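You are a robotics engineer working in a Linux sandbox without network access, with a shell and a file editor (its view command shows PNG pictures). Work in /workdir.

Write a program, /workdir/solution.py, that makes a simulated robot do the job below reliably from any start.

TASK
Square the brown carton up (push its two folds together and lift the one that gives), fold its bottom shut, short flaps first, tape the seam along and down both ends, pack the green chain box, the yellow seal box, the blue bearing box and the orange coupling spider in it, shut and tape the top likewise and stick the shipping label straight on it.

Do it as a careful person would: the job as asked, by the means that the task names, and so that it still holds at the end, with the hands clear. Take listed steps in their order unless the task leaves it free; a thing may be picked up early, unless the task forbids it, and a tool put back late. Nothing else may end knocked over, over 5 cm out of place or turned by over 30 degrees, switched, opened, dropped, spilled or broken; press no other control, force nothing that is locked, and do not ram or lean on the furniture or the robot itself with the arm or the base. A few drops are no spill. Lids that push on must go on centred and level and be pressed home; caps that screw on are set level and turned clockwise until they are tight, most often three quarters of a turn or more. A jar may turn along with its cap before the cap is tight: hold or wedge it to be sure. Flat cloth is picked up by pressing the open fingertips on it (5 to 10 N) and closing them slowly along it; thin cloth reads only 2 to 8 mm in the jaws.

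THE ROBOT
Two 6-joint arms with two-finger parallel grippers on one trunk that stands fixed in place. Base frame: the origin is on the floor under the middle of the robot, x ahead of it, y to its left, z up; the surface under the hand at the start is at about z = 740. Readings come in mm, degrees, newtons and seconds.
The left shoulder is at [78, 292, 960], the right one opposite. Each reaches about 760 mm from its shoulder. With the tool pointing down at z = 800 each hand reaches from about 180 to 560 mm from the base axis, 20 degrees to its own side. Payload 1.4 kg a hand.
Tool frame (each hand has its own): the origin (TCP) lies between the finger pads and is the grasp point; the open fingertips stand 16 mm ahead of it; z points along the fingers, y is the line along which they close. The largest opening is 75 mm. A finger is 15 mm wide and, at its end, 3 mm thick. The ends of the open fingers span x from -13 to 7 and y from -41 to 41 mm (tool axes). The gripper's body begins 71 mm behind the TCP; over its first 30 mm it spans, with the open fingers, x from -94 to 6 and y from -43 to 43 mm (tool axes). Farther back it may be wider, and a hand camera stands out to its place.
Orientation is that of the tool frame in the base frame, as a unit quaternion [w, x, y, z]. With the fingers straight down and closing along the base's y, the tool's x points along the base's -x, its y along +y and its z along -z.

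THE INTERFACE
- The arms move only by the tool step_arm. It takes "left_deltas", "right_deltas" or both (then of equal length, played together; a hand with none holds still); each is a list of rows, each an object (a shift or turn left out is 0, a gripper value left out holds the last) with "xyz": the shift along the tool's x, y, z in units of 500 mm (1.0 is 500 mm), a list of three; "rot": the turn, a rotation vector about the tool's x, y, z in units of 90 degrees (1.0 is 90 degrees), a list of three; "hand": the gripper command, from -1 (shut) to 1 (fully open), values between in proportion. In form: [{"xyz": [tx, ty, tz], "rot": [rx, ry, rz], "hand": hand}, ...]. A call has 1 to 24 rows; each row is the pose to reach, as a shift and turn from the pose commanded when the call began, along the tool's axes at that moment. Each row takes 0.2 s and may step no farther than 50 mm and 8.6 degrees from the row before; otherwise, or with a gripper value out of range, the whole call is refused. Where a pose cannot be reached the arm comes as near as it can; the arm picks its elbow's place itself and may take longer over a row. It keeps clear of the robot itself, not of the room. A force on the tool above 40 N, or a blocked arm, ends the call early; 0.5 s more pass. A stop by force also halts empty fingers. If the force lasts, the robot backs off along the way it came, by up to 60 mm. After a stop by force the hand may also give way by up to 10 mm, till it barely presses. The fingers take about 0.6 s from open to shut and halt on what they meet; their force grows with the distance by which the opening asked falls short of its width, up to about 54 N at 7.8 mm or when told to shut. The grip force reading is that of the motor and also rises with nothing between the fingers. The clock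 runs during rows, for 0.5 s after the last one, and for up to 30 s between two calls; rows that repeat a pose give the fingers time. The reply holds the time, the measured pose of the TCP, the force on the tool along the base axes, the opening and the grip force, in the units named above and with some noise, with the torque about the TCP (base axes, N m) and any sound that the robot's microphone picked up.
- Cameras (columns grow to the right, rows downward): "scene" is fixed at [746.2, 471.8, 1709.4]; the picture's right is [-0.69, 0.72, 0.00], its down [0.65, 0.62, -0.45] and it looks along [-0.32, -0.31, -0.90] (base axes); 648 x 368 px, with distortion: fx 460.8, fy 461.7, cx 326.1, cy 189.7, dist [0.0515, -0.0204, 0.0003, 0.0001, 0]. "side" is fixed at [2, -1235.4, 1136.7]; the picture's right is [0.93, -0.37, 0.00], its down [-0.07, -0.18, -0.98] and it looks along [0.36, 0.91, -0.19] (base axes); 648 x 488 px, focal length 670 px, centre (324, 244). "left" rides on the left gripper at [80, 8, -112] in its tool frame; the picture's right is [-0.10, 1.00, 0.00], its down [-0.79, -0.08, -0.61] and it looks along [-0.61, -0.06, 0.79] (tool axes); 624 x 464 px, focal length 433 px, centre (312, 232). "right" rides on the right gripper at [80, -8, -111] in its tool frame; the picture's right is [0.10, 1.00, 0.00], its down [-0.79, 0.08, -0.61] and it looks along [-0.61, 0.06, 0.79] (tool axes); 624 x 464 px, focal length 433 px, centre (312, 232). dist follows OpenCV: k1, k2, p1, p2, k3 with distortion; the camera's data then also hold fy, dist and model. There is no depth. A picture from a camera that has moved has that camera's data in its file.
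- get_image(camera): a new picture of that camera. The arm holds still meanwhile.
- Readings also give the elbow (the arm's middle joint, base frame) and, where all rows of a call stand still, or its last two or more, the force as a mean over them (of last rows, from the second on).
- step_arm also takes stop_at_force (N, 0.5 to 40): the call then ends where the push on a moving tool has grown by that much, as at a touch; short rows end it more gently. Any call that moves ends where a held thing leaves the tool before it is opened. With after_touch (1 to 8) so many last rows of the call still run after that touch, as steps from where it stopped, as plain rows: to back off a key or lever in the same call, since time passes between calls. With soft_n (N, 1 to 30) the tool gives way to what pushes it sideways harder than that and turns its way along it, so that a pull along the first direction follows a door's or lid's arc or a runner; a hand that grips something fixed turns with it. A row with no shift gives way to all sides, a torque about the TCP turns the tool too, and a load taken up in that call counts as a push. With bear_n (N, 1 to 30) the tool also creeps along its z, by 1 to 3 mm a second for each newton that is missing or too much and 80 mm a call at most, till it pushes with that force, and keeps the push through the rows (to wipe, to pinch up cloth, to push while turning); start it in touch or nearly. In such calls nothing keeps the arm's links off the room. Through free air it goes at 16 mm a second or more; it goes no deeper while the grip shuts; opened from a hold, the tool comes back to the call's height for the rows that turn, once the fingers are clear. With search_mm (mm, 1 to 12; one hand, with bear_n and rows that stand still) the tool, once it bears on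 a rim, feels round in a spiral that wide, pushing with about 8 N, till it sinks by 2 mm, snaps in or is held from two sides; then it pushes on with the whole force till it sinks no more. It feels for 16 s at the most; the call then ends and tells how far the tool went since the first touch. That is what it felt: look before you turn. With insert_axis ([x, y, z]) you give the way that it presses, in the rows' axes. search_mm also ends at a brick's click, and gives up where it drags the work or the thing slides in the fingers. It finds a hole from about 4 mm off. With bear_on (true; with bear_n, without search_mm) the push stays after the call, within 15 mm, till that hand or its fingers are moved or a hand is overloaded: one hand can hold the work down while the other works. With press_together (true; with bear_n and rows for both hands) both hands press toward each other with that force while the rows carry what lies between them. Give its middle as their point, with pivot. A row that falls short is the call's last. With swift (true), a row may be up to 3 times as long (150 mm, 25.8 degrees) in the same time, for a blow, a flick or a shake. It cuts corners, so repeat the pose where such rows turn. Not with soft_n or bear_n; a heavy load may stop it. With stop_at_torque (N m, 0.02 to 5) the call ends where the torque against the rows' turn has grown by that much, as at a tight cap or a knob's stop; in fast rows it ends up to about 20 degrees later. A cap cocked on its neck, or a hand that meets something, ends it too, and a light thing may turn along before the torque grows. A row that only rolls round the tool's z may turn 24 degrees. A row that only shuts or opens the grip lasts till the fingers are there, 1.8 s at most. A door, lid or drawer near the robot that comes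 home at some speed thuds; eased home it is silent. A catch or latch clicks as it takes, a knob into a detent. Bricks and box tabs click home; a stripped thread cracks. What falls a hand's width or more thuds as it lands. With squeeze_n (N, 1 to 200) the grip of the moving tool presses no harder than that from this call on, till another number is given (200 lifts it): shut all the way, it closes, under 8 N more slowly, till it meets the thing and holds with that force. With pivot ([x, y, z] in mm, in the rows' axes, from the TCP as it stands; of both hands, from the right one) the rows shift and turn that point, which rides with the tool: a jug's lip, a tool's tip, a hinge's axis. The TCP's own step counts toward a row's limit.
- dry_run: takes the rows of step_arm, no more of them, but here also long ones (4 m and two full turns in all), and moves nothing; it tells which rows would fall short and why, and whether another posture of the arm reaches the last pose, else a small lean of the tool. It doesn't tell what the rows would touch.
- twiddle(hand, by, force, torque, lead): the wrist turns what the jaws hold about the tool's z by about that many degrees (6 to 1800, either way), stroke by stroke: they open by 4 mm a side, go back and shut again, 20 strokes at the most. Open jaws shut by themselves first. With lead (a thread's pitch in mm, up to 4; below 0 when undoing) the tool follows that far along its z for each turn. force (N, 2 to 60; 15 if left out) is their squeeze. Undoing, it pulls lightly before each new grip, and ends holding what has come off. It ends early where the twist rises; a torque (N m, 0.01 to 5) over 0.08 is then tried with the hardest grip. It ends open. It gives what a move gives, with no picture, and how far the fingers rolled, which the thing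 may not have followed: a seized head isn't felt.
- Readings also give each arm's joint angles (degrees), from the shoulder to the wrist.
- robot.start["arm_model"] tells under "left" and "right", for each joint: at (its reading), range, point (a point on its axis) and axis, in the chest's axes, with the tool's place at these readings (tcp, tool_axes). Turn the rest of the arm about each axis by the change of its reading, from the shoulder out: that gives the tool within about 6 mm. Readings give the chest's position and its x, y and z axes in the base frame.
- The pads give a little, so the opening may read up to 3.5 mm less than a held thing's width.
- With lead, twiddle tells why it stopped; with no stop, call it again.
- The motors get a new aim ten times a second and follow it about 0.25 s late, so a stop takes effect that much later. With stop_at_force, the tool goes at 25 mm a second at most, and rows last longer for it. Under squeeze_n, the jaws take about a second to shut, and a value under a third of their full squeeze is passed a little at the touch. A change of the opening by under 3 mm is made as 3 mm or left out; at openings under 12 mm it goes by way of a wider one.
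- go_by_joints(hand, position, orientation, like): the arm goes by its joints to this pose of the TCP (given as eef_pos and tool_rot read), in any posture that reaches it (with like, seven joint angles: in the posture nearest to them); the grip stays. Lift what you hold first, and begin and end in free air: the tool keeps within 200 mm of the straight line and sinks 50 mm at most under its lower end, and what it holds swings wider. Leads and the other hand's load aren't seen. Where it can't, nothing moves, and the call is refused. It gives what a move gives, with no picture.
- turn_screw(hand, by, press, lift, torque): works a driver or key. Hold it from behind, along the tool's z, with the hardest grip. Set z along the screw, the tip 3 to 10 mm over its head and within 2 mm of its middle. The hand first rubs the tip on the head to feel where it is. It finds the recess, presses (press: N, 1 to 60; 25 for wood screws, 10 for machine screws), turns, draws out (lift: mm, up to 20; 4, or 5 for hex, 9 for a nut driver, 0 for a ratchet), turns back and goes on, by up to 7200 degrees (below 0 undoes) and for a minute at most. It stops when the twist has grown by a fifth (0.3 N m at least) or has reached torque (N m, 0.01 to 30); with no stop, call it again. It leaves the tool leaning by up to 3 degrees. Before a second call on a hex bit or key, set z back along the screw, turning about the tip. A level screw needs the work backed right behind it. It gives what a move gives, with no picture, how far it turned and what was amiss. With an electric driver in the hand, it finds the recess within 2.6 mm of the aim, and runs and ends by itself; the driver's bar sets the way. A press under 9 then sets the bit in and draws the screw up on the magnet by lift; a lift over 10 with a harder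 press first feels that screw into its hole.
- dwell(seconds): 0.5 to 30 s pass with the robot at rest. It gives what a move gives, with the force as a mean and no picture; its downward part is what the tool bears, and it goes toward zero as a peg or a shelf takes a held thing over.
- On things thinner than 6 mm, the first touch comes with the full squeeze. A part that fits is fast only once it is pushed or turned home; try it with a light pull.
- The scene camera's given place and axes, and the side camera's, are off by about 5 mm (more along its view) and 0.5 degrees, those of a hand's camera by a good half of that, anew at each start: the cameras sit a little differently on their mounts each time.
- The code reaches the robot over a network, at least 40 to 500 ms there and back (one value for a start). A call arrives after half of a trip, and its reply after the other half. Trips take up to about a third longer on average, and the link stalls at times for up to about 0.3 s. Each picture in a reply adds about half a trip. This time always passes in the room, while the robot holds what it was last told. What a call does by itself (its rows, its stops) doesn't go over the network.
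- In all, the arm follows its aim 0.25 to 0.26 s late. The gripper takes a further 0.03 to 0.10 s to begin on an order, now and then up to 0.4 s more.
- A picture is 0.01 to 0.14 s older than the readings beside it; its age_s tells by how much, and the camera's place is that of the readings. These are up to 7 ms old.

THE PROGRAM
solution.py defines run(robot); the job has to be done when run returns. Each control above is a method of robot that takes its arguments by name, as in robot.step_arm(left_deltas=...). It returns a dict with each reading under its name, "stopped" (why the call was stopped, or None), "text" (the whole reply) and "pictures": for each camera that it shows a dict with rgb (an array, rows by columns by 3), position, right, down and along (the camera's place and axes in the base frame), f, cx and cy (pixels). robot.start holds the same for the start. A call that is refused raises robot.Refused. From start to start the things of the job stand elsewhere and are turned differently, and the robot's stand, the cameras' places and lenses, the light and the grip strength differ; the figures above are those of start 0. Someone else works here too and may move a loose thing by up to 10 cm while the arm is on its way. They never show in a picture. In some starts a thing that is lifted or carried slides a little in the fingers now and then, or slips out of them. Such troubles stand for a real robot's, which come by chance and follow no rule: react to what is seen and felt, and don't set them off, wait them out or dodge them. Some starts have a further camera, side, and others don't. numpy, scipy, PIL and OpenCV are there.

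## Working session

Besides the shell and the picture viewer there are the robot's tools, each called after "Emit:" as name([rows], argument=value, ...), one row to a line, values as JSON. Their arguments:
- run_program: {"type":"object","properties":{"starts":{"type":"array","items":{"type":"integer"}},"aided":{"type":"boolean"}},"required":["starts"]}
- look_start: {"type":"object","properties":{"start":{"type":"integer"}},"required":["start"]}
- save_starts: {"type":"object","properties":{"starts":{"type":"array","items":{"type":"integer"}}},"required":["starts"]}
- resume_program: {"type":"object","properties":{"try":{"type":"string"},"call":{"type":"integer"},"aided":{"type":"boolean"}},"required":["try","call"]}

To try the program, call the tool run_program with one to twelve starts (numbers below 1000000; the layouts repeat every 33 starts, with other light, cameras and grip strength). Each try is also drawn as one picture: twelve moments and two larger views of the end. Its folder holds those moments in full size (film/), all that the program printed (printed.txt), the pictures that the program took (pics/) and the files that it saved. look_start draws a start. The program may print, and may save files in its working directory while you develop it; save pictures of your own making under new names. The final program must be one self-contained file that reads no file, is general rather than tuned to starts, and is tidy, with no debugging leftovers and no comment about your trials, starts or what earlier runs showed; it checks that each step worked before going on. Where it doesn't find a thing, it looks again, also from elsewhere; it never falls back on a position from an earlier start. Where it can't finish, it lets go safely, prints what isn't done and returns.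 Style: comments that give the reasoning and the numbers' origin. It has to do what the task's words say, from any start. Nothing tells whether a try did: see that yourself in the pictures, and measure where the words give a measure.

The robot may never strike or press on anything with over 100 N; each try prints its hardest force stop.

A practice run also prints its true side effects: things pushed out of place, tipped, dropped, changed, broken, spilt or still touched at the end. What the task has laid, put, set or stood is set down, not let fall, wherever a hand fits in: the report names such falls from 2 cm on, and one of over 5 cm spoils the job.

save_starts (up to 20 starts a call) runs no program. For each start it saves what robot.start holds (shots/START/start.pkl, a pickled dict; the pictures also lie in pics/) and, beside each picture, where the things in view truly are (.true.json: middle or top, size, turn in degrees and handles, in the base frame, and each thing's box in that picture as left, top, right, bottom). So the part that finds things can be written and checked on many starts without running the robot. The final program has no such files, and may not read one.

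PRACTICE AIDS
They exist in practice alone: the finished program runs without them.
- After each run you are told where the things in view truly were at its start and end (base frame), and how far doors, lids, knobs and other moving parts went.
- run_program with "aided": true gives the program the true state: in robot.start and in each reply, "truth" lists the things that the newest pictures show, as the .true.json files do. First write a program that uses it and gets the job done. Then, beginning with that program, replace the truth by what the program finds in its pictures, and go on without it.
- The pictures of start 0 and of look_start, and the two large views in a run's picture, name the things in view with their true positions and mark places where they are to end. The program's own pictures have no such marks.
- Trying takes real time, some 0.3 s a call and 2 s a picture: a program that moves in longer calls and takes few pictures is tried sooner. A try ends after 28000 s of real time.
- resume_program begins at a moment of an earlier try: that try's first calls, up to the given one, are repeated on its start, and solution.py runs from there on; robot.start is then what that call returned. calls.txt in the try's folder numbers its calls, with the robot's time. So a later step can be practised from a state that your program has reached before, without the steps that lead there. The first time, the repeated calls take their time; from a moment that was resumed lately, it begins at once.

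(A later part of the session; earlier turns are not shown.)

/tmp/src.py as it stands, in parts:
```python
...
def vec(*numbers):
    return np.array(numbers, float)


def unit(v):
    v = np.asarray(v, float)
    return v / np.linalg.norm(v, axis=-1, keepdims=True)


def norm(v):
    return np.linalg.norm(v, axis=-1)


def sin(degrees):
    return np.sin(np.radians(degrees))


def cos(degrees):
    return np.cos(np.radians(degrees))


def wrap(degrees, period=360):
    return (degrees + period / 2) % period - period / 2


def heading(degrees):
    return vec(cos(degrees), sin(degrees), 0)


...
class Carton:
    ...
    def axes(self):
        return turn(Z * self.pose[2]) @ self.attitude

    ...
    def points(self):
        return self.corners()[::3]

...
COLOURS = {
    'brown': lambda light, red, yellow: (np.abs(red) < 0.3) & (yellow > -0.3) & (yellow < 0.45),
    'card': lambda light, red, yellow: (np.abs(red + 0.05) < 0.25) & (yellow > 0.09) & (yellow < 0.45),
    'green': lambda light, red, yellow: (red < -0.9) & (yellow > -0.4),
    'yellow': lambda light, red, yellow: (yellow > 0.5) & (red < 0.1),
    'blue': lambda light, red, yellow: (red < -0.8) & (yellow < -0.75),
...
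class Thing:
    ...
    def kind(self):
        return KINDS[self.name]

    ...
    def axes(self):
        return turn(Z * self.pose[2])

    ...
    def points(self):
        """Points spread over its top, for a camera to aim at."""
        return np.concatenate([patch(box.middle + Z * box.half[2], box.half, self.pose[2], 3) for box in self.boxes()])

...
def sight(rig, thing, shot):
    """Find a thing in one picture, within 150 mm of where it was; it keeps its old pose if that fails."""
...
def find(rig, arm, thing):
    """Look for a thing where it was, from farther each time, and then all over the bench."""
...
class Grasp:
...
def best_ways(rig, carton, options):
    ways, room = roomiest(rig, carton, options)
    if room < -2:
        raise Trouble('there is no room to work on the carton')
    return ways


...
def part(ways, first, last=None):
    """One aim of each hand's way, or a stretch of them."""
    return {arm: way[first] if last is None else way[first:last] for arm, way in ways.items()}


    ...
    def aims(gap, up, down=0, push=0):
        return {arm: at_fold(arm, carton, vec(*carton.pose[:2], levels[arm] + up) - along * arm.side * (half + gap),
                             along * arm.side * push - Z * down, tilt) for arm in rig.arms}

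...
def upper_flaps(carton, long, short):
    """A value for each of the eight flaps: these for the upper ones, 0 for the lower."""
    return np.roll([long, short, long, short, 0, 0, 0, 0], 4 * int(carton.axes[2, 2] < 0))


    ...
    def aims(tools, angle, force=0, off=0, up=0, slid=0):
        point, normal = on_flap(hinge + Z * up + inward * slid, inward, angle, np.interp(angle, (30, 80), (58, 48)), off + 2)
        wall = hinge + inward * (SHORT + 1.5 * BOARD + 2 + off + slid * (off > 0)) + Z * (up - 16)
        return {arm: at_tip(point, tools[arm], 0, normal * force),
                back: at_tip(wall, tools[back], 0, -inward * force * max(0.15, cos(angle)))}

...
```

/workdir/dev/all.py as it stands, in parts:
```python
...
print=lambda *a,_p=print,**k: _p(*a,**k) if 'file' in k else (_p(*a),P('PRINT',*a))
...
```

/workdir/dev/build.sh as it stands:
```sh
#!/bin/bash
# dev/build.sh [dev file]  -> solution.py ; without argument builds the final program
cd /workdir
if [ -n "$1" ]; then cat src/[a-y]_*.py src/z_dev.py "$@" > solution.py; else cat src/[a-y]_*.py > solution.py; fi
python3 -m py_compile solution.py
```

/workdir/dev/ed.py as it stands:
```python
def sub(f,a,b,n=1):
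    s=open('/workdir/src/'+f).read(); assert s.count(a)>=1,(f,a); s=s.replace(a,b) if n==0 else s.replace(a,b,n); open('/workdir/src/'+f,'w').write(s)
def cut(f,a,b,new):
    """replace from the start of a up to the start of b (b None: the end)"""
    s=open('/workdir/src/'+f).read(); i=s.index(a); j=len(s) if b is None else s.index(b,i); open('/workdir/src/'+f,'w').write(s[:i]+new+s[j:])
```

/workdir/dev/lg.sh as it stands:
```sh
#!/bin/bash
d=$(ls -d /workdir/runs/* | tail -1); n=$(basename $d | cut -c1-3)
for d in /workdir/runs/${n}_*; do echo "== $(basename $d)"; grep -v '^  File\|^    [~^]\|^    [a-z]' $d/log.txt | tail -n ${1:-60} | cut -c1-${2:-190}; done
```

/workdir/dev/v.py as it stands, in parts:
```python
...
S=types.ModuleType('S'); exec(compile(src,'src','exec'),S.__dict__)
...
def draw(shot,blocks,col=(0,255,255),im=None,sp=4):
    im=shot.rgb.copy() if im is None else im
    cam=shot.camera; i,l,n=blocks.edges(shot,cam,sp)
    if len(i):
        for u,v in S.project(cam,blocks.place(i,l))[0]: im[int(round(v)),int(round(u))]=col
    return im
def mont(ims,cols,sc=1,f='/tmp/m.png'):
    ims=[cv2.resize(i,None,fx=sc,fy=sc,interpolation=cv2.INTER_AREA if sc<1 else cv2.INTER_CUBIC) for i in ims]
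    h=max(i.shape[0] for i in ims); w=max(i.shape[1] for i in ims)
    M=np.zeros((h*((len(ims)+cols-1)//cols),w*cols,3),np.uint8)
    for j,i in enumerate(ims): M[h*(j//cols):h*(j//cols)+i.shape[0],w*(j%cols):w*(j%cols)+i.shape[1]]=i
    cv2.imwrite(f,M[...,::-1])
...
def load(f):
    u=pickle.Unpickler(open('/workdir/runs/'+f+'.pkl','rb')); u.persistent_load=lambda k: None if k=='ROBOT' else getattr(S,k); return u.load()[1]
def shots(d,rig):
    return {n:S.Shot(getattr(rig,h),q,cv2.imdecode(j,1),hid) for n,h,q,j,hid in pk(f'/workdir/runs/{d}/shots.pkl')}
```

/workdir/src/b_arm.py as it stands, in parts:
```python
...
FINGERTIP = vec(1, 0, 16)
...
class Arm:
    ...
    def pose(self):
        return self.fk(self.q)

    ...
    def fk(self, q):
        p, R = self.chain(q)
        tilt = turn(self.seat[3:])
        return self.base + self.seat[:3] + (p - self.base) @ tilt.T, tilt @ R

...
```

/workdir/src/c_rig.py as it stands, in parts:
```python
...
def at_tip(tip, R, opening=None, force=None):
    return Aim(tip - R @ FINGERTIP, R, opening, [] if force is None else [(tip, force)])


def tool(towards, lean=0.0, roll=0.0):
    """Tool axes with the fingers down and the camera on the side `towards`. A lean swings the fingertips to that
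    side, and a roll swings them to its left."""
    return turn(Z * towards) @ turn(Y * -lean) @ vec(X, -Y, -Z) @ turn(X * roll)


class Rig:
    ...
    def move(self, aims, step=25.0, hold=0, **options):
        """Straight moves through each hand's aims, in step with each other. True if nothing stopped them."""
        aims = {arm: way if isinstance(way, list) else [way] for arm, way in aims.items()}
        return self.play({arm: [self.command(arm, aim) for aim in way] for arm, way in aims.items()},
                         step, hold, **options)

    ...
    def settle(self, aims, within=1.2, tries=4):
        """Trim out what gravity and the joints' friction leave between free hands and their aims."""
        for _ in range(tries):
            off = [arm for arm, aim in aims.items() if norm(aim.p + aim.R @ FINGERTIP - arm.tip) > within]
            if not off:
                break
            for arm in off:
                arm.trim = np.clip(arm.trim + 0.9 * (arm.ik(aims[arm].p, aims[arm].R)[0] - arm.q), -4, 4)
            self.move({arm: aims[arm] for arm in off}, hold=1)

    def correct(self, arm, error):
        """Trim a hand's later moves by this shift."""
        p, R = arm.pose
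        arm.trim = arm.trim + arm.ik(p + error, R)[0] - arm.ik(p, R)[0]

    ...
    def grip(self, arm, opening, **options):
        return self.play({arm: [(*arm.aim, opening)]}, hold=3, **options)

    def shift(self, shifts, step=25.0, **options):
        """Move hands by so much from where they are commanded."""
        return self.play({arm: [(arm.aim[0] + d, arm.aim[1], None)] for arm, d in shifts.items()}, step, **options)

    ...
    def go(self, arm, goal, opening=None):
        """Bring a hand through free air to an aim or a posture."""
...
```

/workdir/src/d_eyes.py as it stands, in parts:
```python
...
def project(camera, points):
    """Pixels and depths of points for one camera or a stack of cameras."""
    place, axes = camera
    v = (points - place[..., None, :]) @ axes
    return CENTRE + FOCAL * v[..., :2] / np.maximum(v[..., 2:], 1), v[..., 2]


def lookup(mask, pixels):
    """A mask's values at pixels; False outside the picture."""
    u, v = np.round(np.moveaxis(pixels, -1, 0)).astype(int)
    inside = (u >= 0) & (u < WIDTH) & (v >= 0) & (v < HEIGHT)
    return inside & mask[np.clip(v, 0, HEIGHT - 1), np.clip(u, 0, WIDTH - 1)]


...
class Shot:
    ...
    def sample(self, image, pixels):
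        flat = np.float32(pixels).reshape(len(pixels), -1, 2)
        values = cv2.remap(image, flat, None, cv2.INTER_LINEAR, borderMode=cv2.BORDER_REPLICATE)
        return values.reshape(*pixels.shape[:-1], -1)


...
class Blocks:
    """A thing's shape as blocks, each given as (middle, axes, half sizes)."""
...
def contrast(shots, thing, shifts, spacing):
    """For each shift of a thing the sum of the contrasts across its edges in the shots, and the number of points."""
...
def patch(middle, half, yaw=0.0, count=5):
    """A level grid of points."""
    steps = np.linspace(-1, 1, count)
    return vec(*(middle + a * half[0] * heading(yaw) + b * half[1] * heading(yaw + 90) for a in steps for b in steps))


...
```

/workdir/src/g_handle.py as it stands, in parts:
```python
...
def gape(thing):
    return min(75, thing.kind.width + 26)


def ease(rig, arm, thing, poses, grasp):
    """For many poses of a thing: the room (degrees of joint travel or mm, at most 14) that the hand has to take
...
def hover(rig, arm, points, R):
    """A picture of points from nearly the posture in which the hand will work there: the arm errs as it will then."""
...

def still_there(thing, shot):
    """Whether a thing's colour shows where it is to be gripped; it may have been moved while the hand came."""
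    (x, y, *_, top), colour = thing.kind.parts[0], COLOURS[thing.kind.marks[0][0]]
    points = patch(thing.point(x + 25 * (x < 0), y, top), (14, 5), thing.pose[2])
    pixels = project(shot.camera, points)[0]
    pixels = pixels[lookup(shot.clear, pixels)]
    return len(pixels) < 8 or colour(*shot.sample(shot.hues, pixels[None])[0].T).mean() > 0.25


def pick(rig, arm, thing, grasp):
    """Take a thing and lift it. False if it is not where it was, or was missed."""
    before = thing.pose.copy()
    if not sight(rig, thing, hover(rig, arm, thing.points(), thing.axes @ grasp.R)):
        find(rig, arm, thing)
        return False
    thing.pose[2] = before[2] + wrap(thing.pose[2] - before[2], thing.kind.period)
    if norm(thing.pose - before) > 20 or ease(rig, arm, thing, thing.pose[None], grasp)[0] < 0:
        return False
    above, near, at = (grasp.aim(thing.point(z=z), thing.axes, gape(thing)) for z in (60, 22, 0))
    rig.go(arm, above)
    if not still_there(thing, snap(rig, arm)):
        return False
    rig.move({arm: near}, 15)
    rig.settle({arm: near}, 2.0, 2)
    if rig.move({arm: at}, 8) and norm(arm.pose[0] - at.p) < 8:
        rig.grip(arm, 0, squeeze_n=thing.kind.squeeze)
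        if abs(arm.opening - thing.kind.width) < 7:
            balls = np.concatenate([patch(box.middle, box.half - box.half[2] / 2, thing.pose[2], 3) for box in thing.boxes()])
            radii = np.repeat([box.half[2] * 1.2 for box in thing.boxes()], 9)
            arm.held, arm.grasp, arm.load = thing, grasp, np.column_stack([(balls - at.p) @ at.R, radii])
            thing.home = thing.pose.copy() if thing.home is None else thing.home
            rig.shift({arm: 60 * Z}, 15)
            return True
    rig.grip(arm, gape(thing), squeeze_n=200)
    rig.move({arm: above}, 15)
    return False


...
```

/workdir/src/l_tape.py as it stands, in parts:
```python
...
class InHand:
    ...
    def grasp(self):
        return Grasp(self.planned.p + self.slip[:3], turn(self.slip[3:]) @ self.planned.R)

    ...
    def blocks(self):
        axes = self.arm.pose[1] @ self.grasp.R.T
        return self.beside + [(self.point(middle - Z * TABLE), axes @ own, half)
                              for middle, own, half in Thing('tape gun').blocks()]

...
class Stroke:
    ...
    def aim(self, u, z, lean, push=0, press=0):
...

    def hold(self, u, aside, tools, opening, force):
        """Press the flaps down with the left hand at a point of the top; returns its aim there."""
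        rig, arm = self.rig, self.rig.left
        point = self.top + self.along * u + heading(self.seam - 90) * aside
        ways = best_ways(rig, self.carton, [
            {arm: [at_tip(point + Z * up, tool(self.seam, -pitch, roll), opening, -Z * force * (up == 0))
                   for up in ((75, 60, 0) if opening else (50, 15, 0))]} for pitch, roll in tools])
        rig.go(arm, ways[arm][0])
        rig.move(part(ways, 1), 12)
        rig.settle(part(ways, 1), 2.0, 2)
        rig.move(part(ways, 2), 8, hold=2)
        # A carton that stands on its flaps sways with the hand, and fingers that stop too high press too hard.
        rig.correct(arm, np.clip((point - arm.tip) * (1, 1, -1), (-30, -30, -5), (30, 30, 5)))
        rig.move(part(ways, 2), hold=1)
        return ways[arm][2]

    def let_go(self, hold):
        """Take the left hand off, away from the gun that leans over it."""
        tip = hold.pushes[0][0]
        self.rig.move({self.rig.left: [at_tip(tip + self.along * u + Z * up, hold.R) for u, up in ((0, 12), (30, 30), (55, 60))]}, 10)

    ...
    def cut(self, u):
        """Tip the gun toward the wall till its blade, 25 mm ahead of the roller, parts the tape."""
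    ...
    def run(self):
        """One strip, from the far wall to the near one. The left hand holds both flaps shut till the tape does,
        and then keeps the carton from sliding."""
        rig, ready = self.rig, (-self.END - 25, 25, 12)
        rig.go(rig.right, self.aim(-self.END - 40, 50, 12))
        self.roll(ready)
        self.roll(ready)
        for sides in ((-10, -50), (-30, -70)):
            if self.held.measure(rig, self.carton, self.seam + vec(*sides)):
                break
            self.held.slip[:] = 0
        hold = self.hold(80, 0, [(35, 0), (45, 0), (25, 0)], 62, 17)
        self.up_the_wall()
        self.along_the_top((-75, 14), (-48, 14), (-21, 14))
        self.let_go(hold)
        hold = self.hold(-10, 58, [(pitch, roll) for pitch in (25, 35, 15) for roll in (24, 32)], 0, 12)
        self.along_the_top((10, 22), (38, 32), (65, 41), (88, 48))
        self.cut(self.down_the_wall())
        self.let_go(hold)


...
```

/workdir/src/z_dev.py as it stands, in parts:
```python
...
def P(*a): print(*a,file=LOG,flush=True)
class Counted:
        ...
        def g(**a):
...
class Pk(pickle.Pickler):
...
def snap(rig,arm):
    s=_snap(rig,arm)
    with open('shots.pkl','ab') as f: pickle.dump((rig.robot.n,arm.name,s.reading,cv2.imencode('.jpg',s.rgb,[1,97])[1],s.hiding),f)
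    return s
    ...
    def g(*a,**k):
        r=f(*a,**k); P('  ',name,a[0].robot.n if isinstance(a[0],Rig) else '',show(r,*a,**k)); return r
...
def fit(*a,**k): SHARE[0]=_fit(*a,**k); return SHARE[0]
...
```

```bash
cd /workdir && dev/lg.sh 60 230
```

```text
== 066_start17
## 15 tape the top seam
   sight 653 tape g True 0.68 [ 631.9 -438.   -70.3] ([629, -401, 769], -70.0)
   pick 660 tape g True g22
   measure 668 True 0.73 [-6.7 -3.1  3.2  1.9  1.   0.3]
 ! 672 in/main/attempt/tape_seam/srun/hold/move stopped in row 2 (left hand): the force on the tool passed its limit a {'stopped in row 2 (left hand)': 'the force on the tool passed its limit at 59 N (the readings are from after t
   stroke 704 -128/0/-53 -121/2/-49* -120/2/-25** -117/2/-4* -98/-3/16 -93/-8/3 -97/0/3 -81/4/3* -54/3/3* -21/1/3* 12/0/3**
          42/0/4** 68/-3/4* 100/-12/-17* 110/-8/-40 119/8/-46 100/-4/-36 97/4/-46* 96/4/-59 97/2/-72 97/1/-72*S 148/1/-55 157/0/34S
   put 713 [ 655. -375.  -70.]
   watch 717 0.68 [453.6   8.5 157.4] op[88.7] [90 90 90 90 90 91 90 92] | bbf=90 btf=90 fbf=90 ftf=90 lbf=90 ltf=92 lw=88 rbf=90 rtf=95
   bare_stretches 725 []
MARK k16 726 t=1296 real=235
## 16 stick the label on
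   sight 729 label  True 0.75 [ 460.4 -419.9   31.8] ([478, -413, 815], -58.0)
   watch 743 0.73 [433.4  18.9 195.2] op[88.7] [90 90 90 90 90 90 90 90] | bbf=90 btf=90 fbf=90 ftf=90 lbf=90 ltf=92 lw=88 rbf=90 rtf=94
   sight 746 label  True 0.71 [ 461.1 -418.6   31.8] ([478, -413, 815], -58.0)
   watch 758 0.72 [435.2  19.2 221.3] op[88.7] [90 90 90 90 90 90 90 90] | bbf=90 btf=90 fbf=90 ftf=90 lbf=90 ltf=92 lw=88 rbf=90 rtf=94
   sight 761 label  True 0.85 [ 459.1 -421.    31.8] ([478, -413, 815], -58.0)
   pinched 775 True 0.86 [-0.4 -1.4 -0.1 48.3] ([489, 19, 924], -48.0)
   stuck_label 803 1.00 [458.2   0.7  41.2] (array([455. ,  -3.4, 846.1]), 41.30516664568577) ([471, 7, 845], -48.0)
MARK k17 815 t=1513 real=468
## 17 put the tape gun back
   sight 818 tape g True 0.72 [ 646.7 -388.2  -69.5] ([643, -347, 769], -70.0)
   sight 820 tape g True 0.77 [ 647.8 -388.9  -70.4] ([643, -347, 769], -70.0)
 ! 827 main/main/attempt/put_gun_back/pick/move stopped in row 3 (right hand): the force on the tool passed its limit  {'stopped in row 3 (right hand)': 'the force on the tool passed its limit at 49 N (the readings are from after 
   pick 829 tape g False g49
   sight 832 tape g True 0.75 [ 647.4 -387.2  -70.9] ([643, -347, 769], -70.0)
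   sight 834 tape g True 0.78 [ 648.2 -385.5  -70.8] ([643, -347, 769], -70.0)
   pick 841 tape g True g22
   put 848 [ 522. -230.   -2.]
   sight 850 tape g True 0.74 [ 518.4 -223.5    2. ] ([498, -228, 769], 2.0)
MARK k18 851 t=1571 real=520
DONE [] [394  80 792] bbf=90 btf=90 fbf=90 ftf=90 lbf=90 ltf=92 lw=88 rbf=90 rtf=93
```

```bash
cd /workdir && sed -n '/^669 /p;/^67[0-3] /p;/^69[0-9] /p;/^82[4-9] /p' runs/066_start17/trace.txt | sed 's/main\/main\/attempt\///; s/tape_seam\/srun\///' | cut -c1-170
```

```text
669 1182 hold/go L[369  49 947] F[0 0 1] g62 R[ 570  -30 1094] F[ 3  0 -4] g22  
670 1183 hold/move L[369  50 932] F[0 0 2] g62 R[ 570  -30 1094] F[ 2  1 -3] g22  
671 1187 hold/move L[354  62 860] F[-4  4 30] g62 R[ 570  -30 1094] F[ 3  1 -3] g22  
672 1188 hold/move L[358  58 867] F[-5  4 20] g62 R[ 566  -32 1080] F[ 0  0 -3] g22 stopped in row 2 (left hand): the force on the tool passed its limit at 59 N (the read
673 1189 up_the_wall/roll/roll/move L[358  58 867] F[-4  4 18] g62 R[ 563  -32 1030] F[ 1  0 -3] g22  
690 1226 hold/move L[480  77 859] F[-3  6 27] g0 R[ 439   24 1080] F[1 0 0] g22  
691 1229 ain/main/attempt/along_the_top/roll/roll/move L[480  77 859] F[-3  5 27] g0 R[ 382   47 1078] F[2 2 1] g22  {'heard': 'rip, rip'}
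692 1232 ain/main/attempt/along_the_top/roll/roll/move L[480  77 859] F[-3  6 27] g0 R[ 323   72 1068] F[1 0 0] g22  {'heard': 'rip, rip'}
693 1235 ain/main/attempt/along_the_top/roll/roll/move L[480  77 859] F[-3  5 27] g0 R[ 272   92 1054] F[ 1 -1  2] g22  {'heard': 'rip'}
694 1238 ain/main/attempt/along_the_top/roll/roll/move L[479  77 859] F[-3  6 28] g0 R[ 230  109 1023] F[ 1  2 -3] g22  {'heard': 'rip'}
695 1240 ain/main/attempt/down_the_wall/roll/roll/move L[479  77 859] F[-2  7 27] g0 R[222 119 998] F[ 1 -1 -3] g22  
696 1242 ain/main/attempt/down_the_wall/roll/roll/move L[479  77 859] F[-4  6 27] g0 R[214 131 990] F[ 0 -2 -2] g22  
697 1244 ain/main/attempt/down_the_wall/roll/roll/move L[479  77 859] F[-3  7 26] g0 R[222 120 994] F[ 0  3 -6] g22  
698 1246 ain/main/attempt/down_the_wall/roll/roll/move L[480  77 859] F[-2  6 26] g0 R[232 120 989] F[-4  0 -2] g22  {'heard': 'rip'}
699 1247 ain/main/attempt/down_the_wall/roll/roll/move L[480  76 859] F[-2  7 26] g0 R[232 118 977] F[-4  1 -3] g22  
824 1532 put_gun_back/pick/move L[ 258  337 1240] F[0 1 1] g0 R[ 612 -308  810] F[-6  1 16] g49  
825 1534 put_gun_back/pick/settle/move L[ 258  337 1240] F[0 1 1] g0 R[ 611 -308  805] F[-7  2 27] g48  
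826 1534 put_gun_back/pick/settle/move L[ 258  337 1240] F[0 1 1] g0 R[ 609 -309  799] F[-10   2  30] g48  
827 1536 put_gun_back/pick/move L[ 258  336 1240] F[0 0 0] g0 R[ 611 -310  810] F[-7  2 14] g49 stopped in row 3 (right hand): the force on the tool passed its limit at 4
828 1537 put_gun_back/pick/grip L[ 258  336 1240] F[1 0 0] g0 R[ 611 -310  810] F[-7  2 14] g49  
829 1538 put_gun_back/pick/move L[ 258  336 1240] F[0 0 0] g0 R[ 613 -307  811] F[-6  0 12] g49  
```

View /workdir/runs/066_start17/film.png

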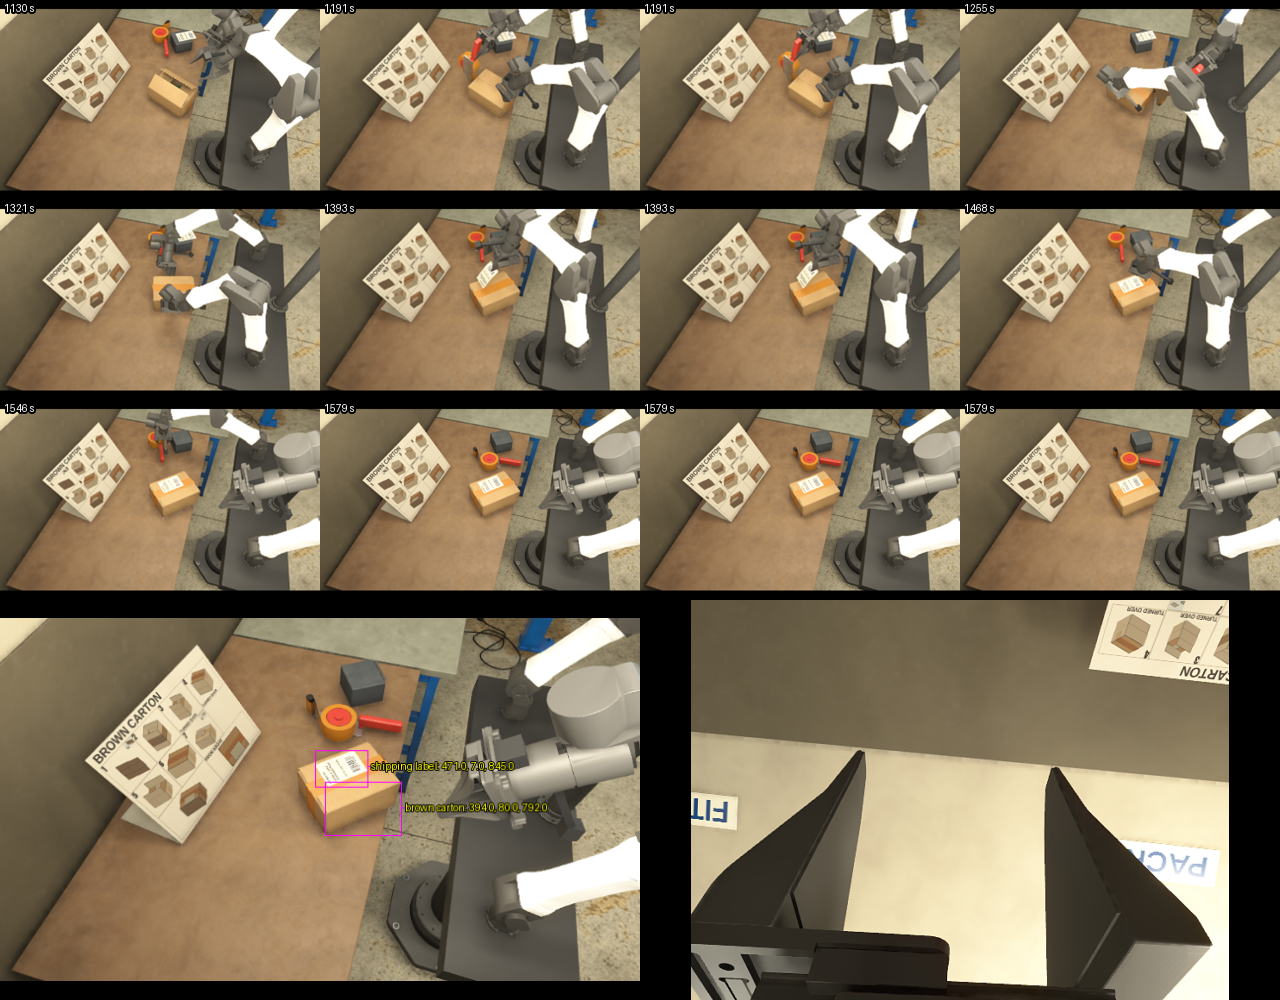

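```bash
cd /workdir && sed -n '/^82[0-4] /p;/^83[3-9] /p;/^84[01] /p' runs/066_start17/trace.txt | sed 's/main\/main\/attempt\///; s/L\[[^R]*R/R/' | cut -c1-120; cat > /tmp/t.py <<'E'
import sys; sys.path.insert(0,'dev')
from v import *
rig=load('066_start17/k17'); sh=shots('066_start17',rig); g=rig.gun; g.pose[:]=647.8,-388.9,-70.4
ns=[n for n in sh if 819<n<838]; print(ns)
mont([draw(sh[n],S.Blocks(g.blocks())) for n in (ns[0],ns[1],ns[-2],ns[-1])],2,0.8)
E
python3 /tmp/t.py
```

```text
821 1530 put_gun_back/pick/go R[ 614 -307  835] F[-5  1  0] g49  
822 1531 put_gun_back/pick/go R[ 612 -307  831] F[6 0 0] g49  
824 1532 put_gun_back/pick/move R[ 612 -308  810] F[-6  1 16] g49  
833 1543 put_gun_back/pick/hover/look/go R[ 576 -336 1018] F[-2  0 -1] g75  
835 1546 put_gun_back/pick/go R[ 612 -300  832] F[-4 -1  0] g49  
837 1548 put_gun_back/pick/move R[ 613 -300  797] F[ 0 -1  0] g49  
838 1549 put_gun_back/pick/settle/move R[ 613 -302  794] F[-4 -1  0] g49  
839 1550 put_gun_back/pick/move R[ 613 -303  772] F[-1  0  1] g49  
840 1551 put_gun_back/pick/grip R[ 614 -303  772] F[2 1 0] g22  
841 1553 put_gun_back/pick/shift R[ 606 -300  822] F[ 0  0 -5] g22  
[820, 823, 832, 834, 836]
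```

View /tmp/m.png

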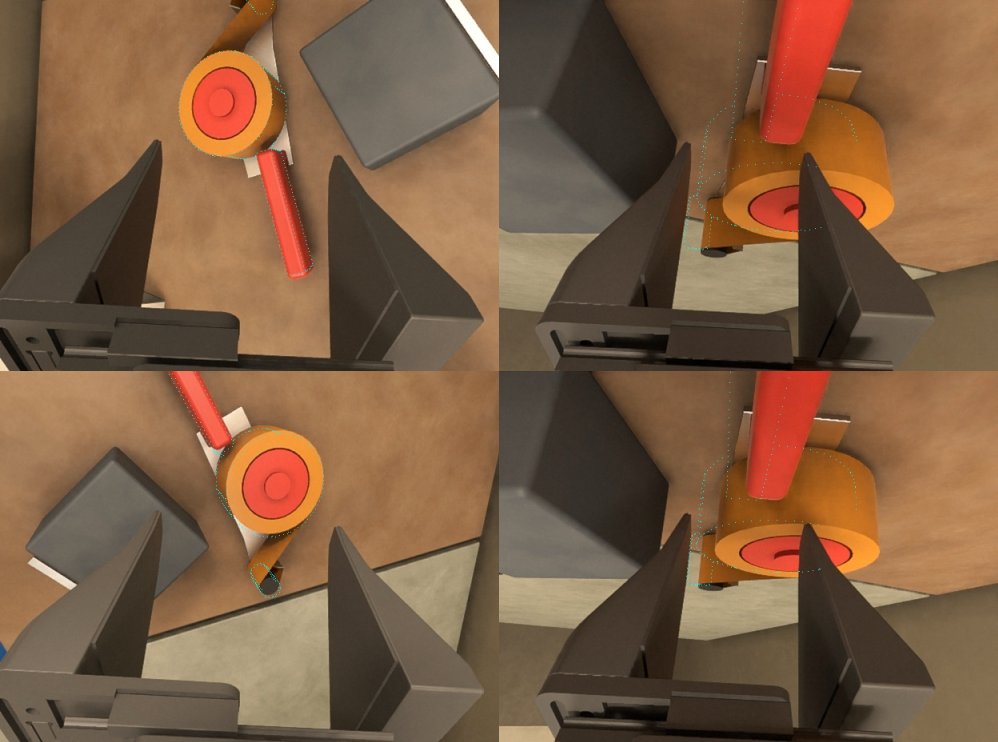

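```bash
cd /workdir && cat > /tmp/e.py <<'E'
import sys; sys.path.insert(0,'dev')
from ed import *
cut('g_handle.py','def still_there(','    rig.move({arm: near}, 15)','''def line_up(thing, shot, across):
    """Refine a thing's pose in a picture from just above the grasp, most of all `across`, where the fingers close.
    False if its colour is not there: it may have been moved while the hand came."""
    before, shifts = thing.pose.copy(), np.arange(-20, 21)[:, None] * unit(across * (1, 1, 0))
    thing.pose += shifts[contrast([shot], thing, shifts, 4.0)[0].argmax()]
    if fit([shot], thing, [(thing.pose, vec(3, 3, 2))], (10, 6, 4, 3), 3.0) < 0.4:
        thing.pose[:] = before
    (x, y, *_, top), colour = thing.kind.parts[0], COLOURS[thing.kind.marks[0][0]]
    pixels = project(shot.camera, patch(thing.point(x + 25 * (x < 0), y, top), (14, 5), thing.pose[2]))[0]
    pixels = pixels[lookup(shot.clear, pixels)]
    return len(pixels) < 8 or colour(*shot.sample(shot.hues, pixels[None])[0].T).mean() > 0.25


def pick(rig, arm, thing, grasp):
    """Take a thing and lift it. False if it is not where it was, or was missed."""
    before = thing.pose.copy()
    if not sight(rig, thing, hover(rig, arm, thing.points(), thing.axes @ grasp.R)):
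        find(rig, arm, thing)
        return False
    thing.pose[2] = before[2] + wrap(thing.pose[2] - before[2], thing.kind.period)
    if norm(thing.pose - before) > 25 or ease(rig, arm, thing, thing.pose[None], grasp)[0] < 0:
        return False
    rig.go(arm, grasp.aim(thing.point(z=70), thing.axes, 75))
    if not line_up(thing, snap(rig, arm), arm.pose[1][:, 1]):
        return False
    above, near, at = (grasp.aim(thing.point(z=z), thing.axes, gape(thing)) for z in (60, 26, 0))
    rig.move({arm: above}, 15, hold=1)
''')
sub('g_handle.py','''    rig.grip(arm, gape(thing), squeeze_n=200)
    rig.move({arm: above}, 15)
    return False''','''    rig.grip(arm, gape(thing), squeeze_n=200)
    rig.shift({arm: 60 * Z}, 15)
    return False''')
sub('c_rig.py','''            off = [arm for arm, aim in aims.items() if norm(aim.p + aim.R @ FINGERTIP - arm.tip) > within]''',
'''            off = [arm for arm, aim in aims.items()
                   if norm(aim.p + aim.R @ FINGERTIP - arm.tip) > within and arm.force[2] < 12]''')
cut('l_tape.py','    def hold(','    def let_go(','''    def hold(self, u, aside, tools, opening, touch):
        """Press the flaps down with the left hand at a point of the top, from the height at which it will `touch`
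        them; their springs take about 15 N. Returns its aim there."""
        rig, arm = self.rig, self.rig.left
        point = self.top + self.along * u + heading(self.seam - 90) * aside
        ways = best_ways(rig, self.carton, [
            {arm: [at_tip(point + Z * up, tool(self.seam, -pitch, roll), opening, -Z * force)
                   for up, force in ((touch + 45, 0), (touch + 22, 0), (touch, 0), (touch * 0.7, 6), (0, 17))]}
            for pitch, roll in tools])
        rig.go(arm, ways[arm][0])
        rig.move(part(ways, 1), 12)
        rig.settle(part(ways, 1), 2.0, 2)
        rig.move(part(ways, 2, 5), 7, hold=2)
        # A carton that stands on its flaps sways with the hand, and is led back.
        sway = np.clip(point - arm.tip, -10, 10) * (1, 1, 0) * (self.carton.axes[2, 2] > 0)
        rig.correct(arm, sway + Z * np.clip((arm.force[2] - 20) / 3, -3, 5))
        rig.move(part(ways, 4), 4, hold=1)
        return ways[arm][4]

''')
sub('l_tape.py','''        hold = self.hold(80, 0, [(35, 0), (45, 0), (25, 0)], 62, 17)''','''        # The fingers, 62 mm apart, meet the sloping flaps 44 mm from their hinges.
        slope = 90 - self.carton.flaps[upper_flaps(self.carton, 1, 0) > 0].mean()
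        hold = self.hold(80, 0, [(35, 0), (45, 0), (25, 0)], 62, min(44 * sin(slope) / cos(slope), 48))''')
sub('l_tape.py','for roll in (24, 32)], 0, 12)','for roll in (24, 32)], 0, 0)')
E
python3 /tmp/e.py; cat > /tmp/t.py <<'E'
import sys; sys.path.insert(0,'dev')
from v import *
rig=load('066_start17/k17'); sh=shots('066_start17',rig); g=rig.gun; ims=[]
_f=S.fit
def f(*a,**k): r=_f(*a,**k); print('share',r); return r
S.fit=f
for n,p in ((823,(647.8,-388.9,-70.4)),(836,(648.2,-385.5,-70.8)),(657,(631.9,-438,-70.3)),(656,(631.9,-438,-70.3)),(655,(631.9,-438,-70.3))):
    if n not in sh: continue
    g.pose[:]=p; s=sh[n]; print(n,S.line_up(g,s,rig.right.fk(s.reading+rig.right.offset)[1][:,1]),g.pose-p); ims.append(draw(s,S.Blocks(g.blocks())))
mont(ims,3,0.6)
E
python3 /tmp/t.py; cat >> dev/all.py <<'E'
_lu=line_up
def line_up(t,*a):
    p=t.pose.copy(); r=_lu(t,*a); P('   line_up',r,'%.2f'%SHARE[0],t.pose-p); return r
E
```

```text
share 0.5082872928176796
823 True [16.6  6.4  0.3]
share 0.5361596009975063
836 True [11.   2.   0.5]
share 0.7844311377245509
656 True [7.4 1.6 0.1]
```

View /tmp/m.png

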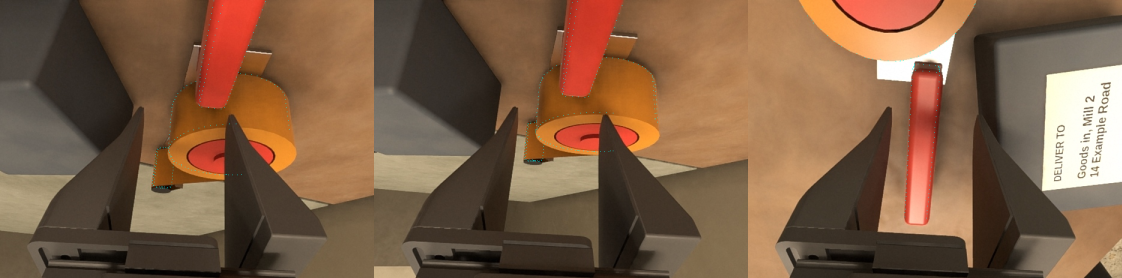

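```bash
cd /workdir && dev/build.sh dev/all.py
cat > dev/sum.sh <<'E'
#!/bin/bash
# short summary of the last run (or run $1): steps reached, prints, stops, end
n=${1:-$(basename $(ls -d /workdir/runs/* | tail -1) | cut -c1-3)}
for d in /workdir/runs/${n}_*; do echo "== $(basename $d) $(grep MARK $d/log.txt | awk '{printf "%s:%s ",$2,$3}') $(grep MARK $d/log.txt | tail -1 | cut -d' ' -f4-)"; grep '^ !\|PRINT\|DONE\|Error\|Trouble\|Slipped\|Refused\|bare_str.*\[.[a-z]' $d/log.txt | grep -v 'held thing left' | sed 's/main\///g; s/attempt\///; s/stopped in row//; s/the force on the tool passed its limit/F/; s/{.*//' | cut -c1-${2:-140} | tail -${3:-12}; done
E
chmod +x dev/sum.sh
```

```text
(no output)
```

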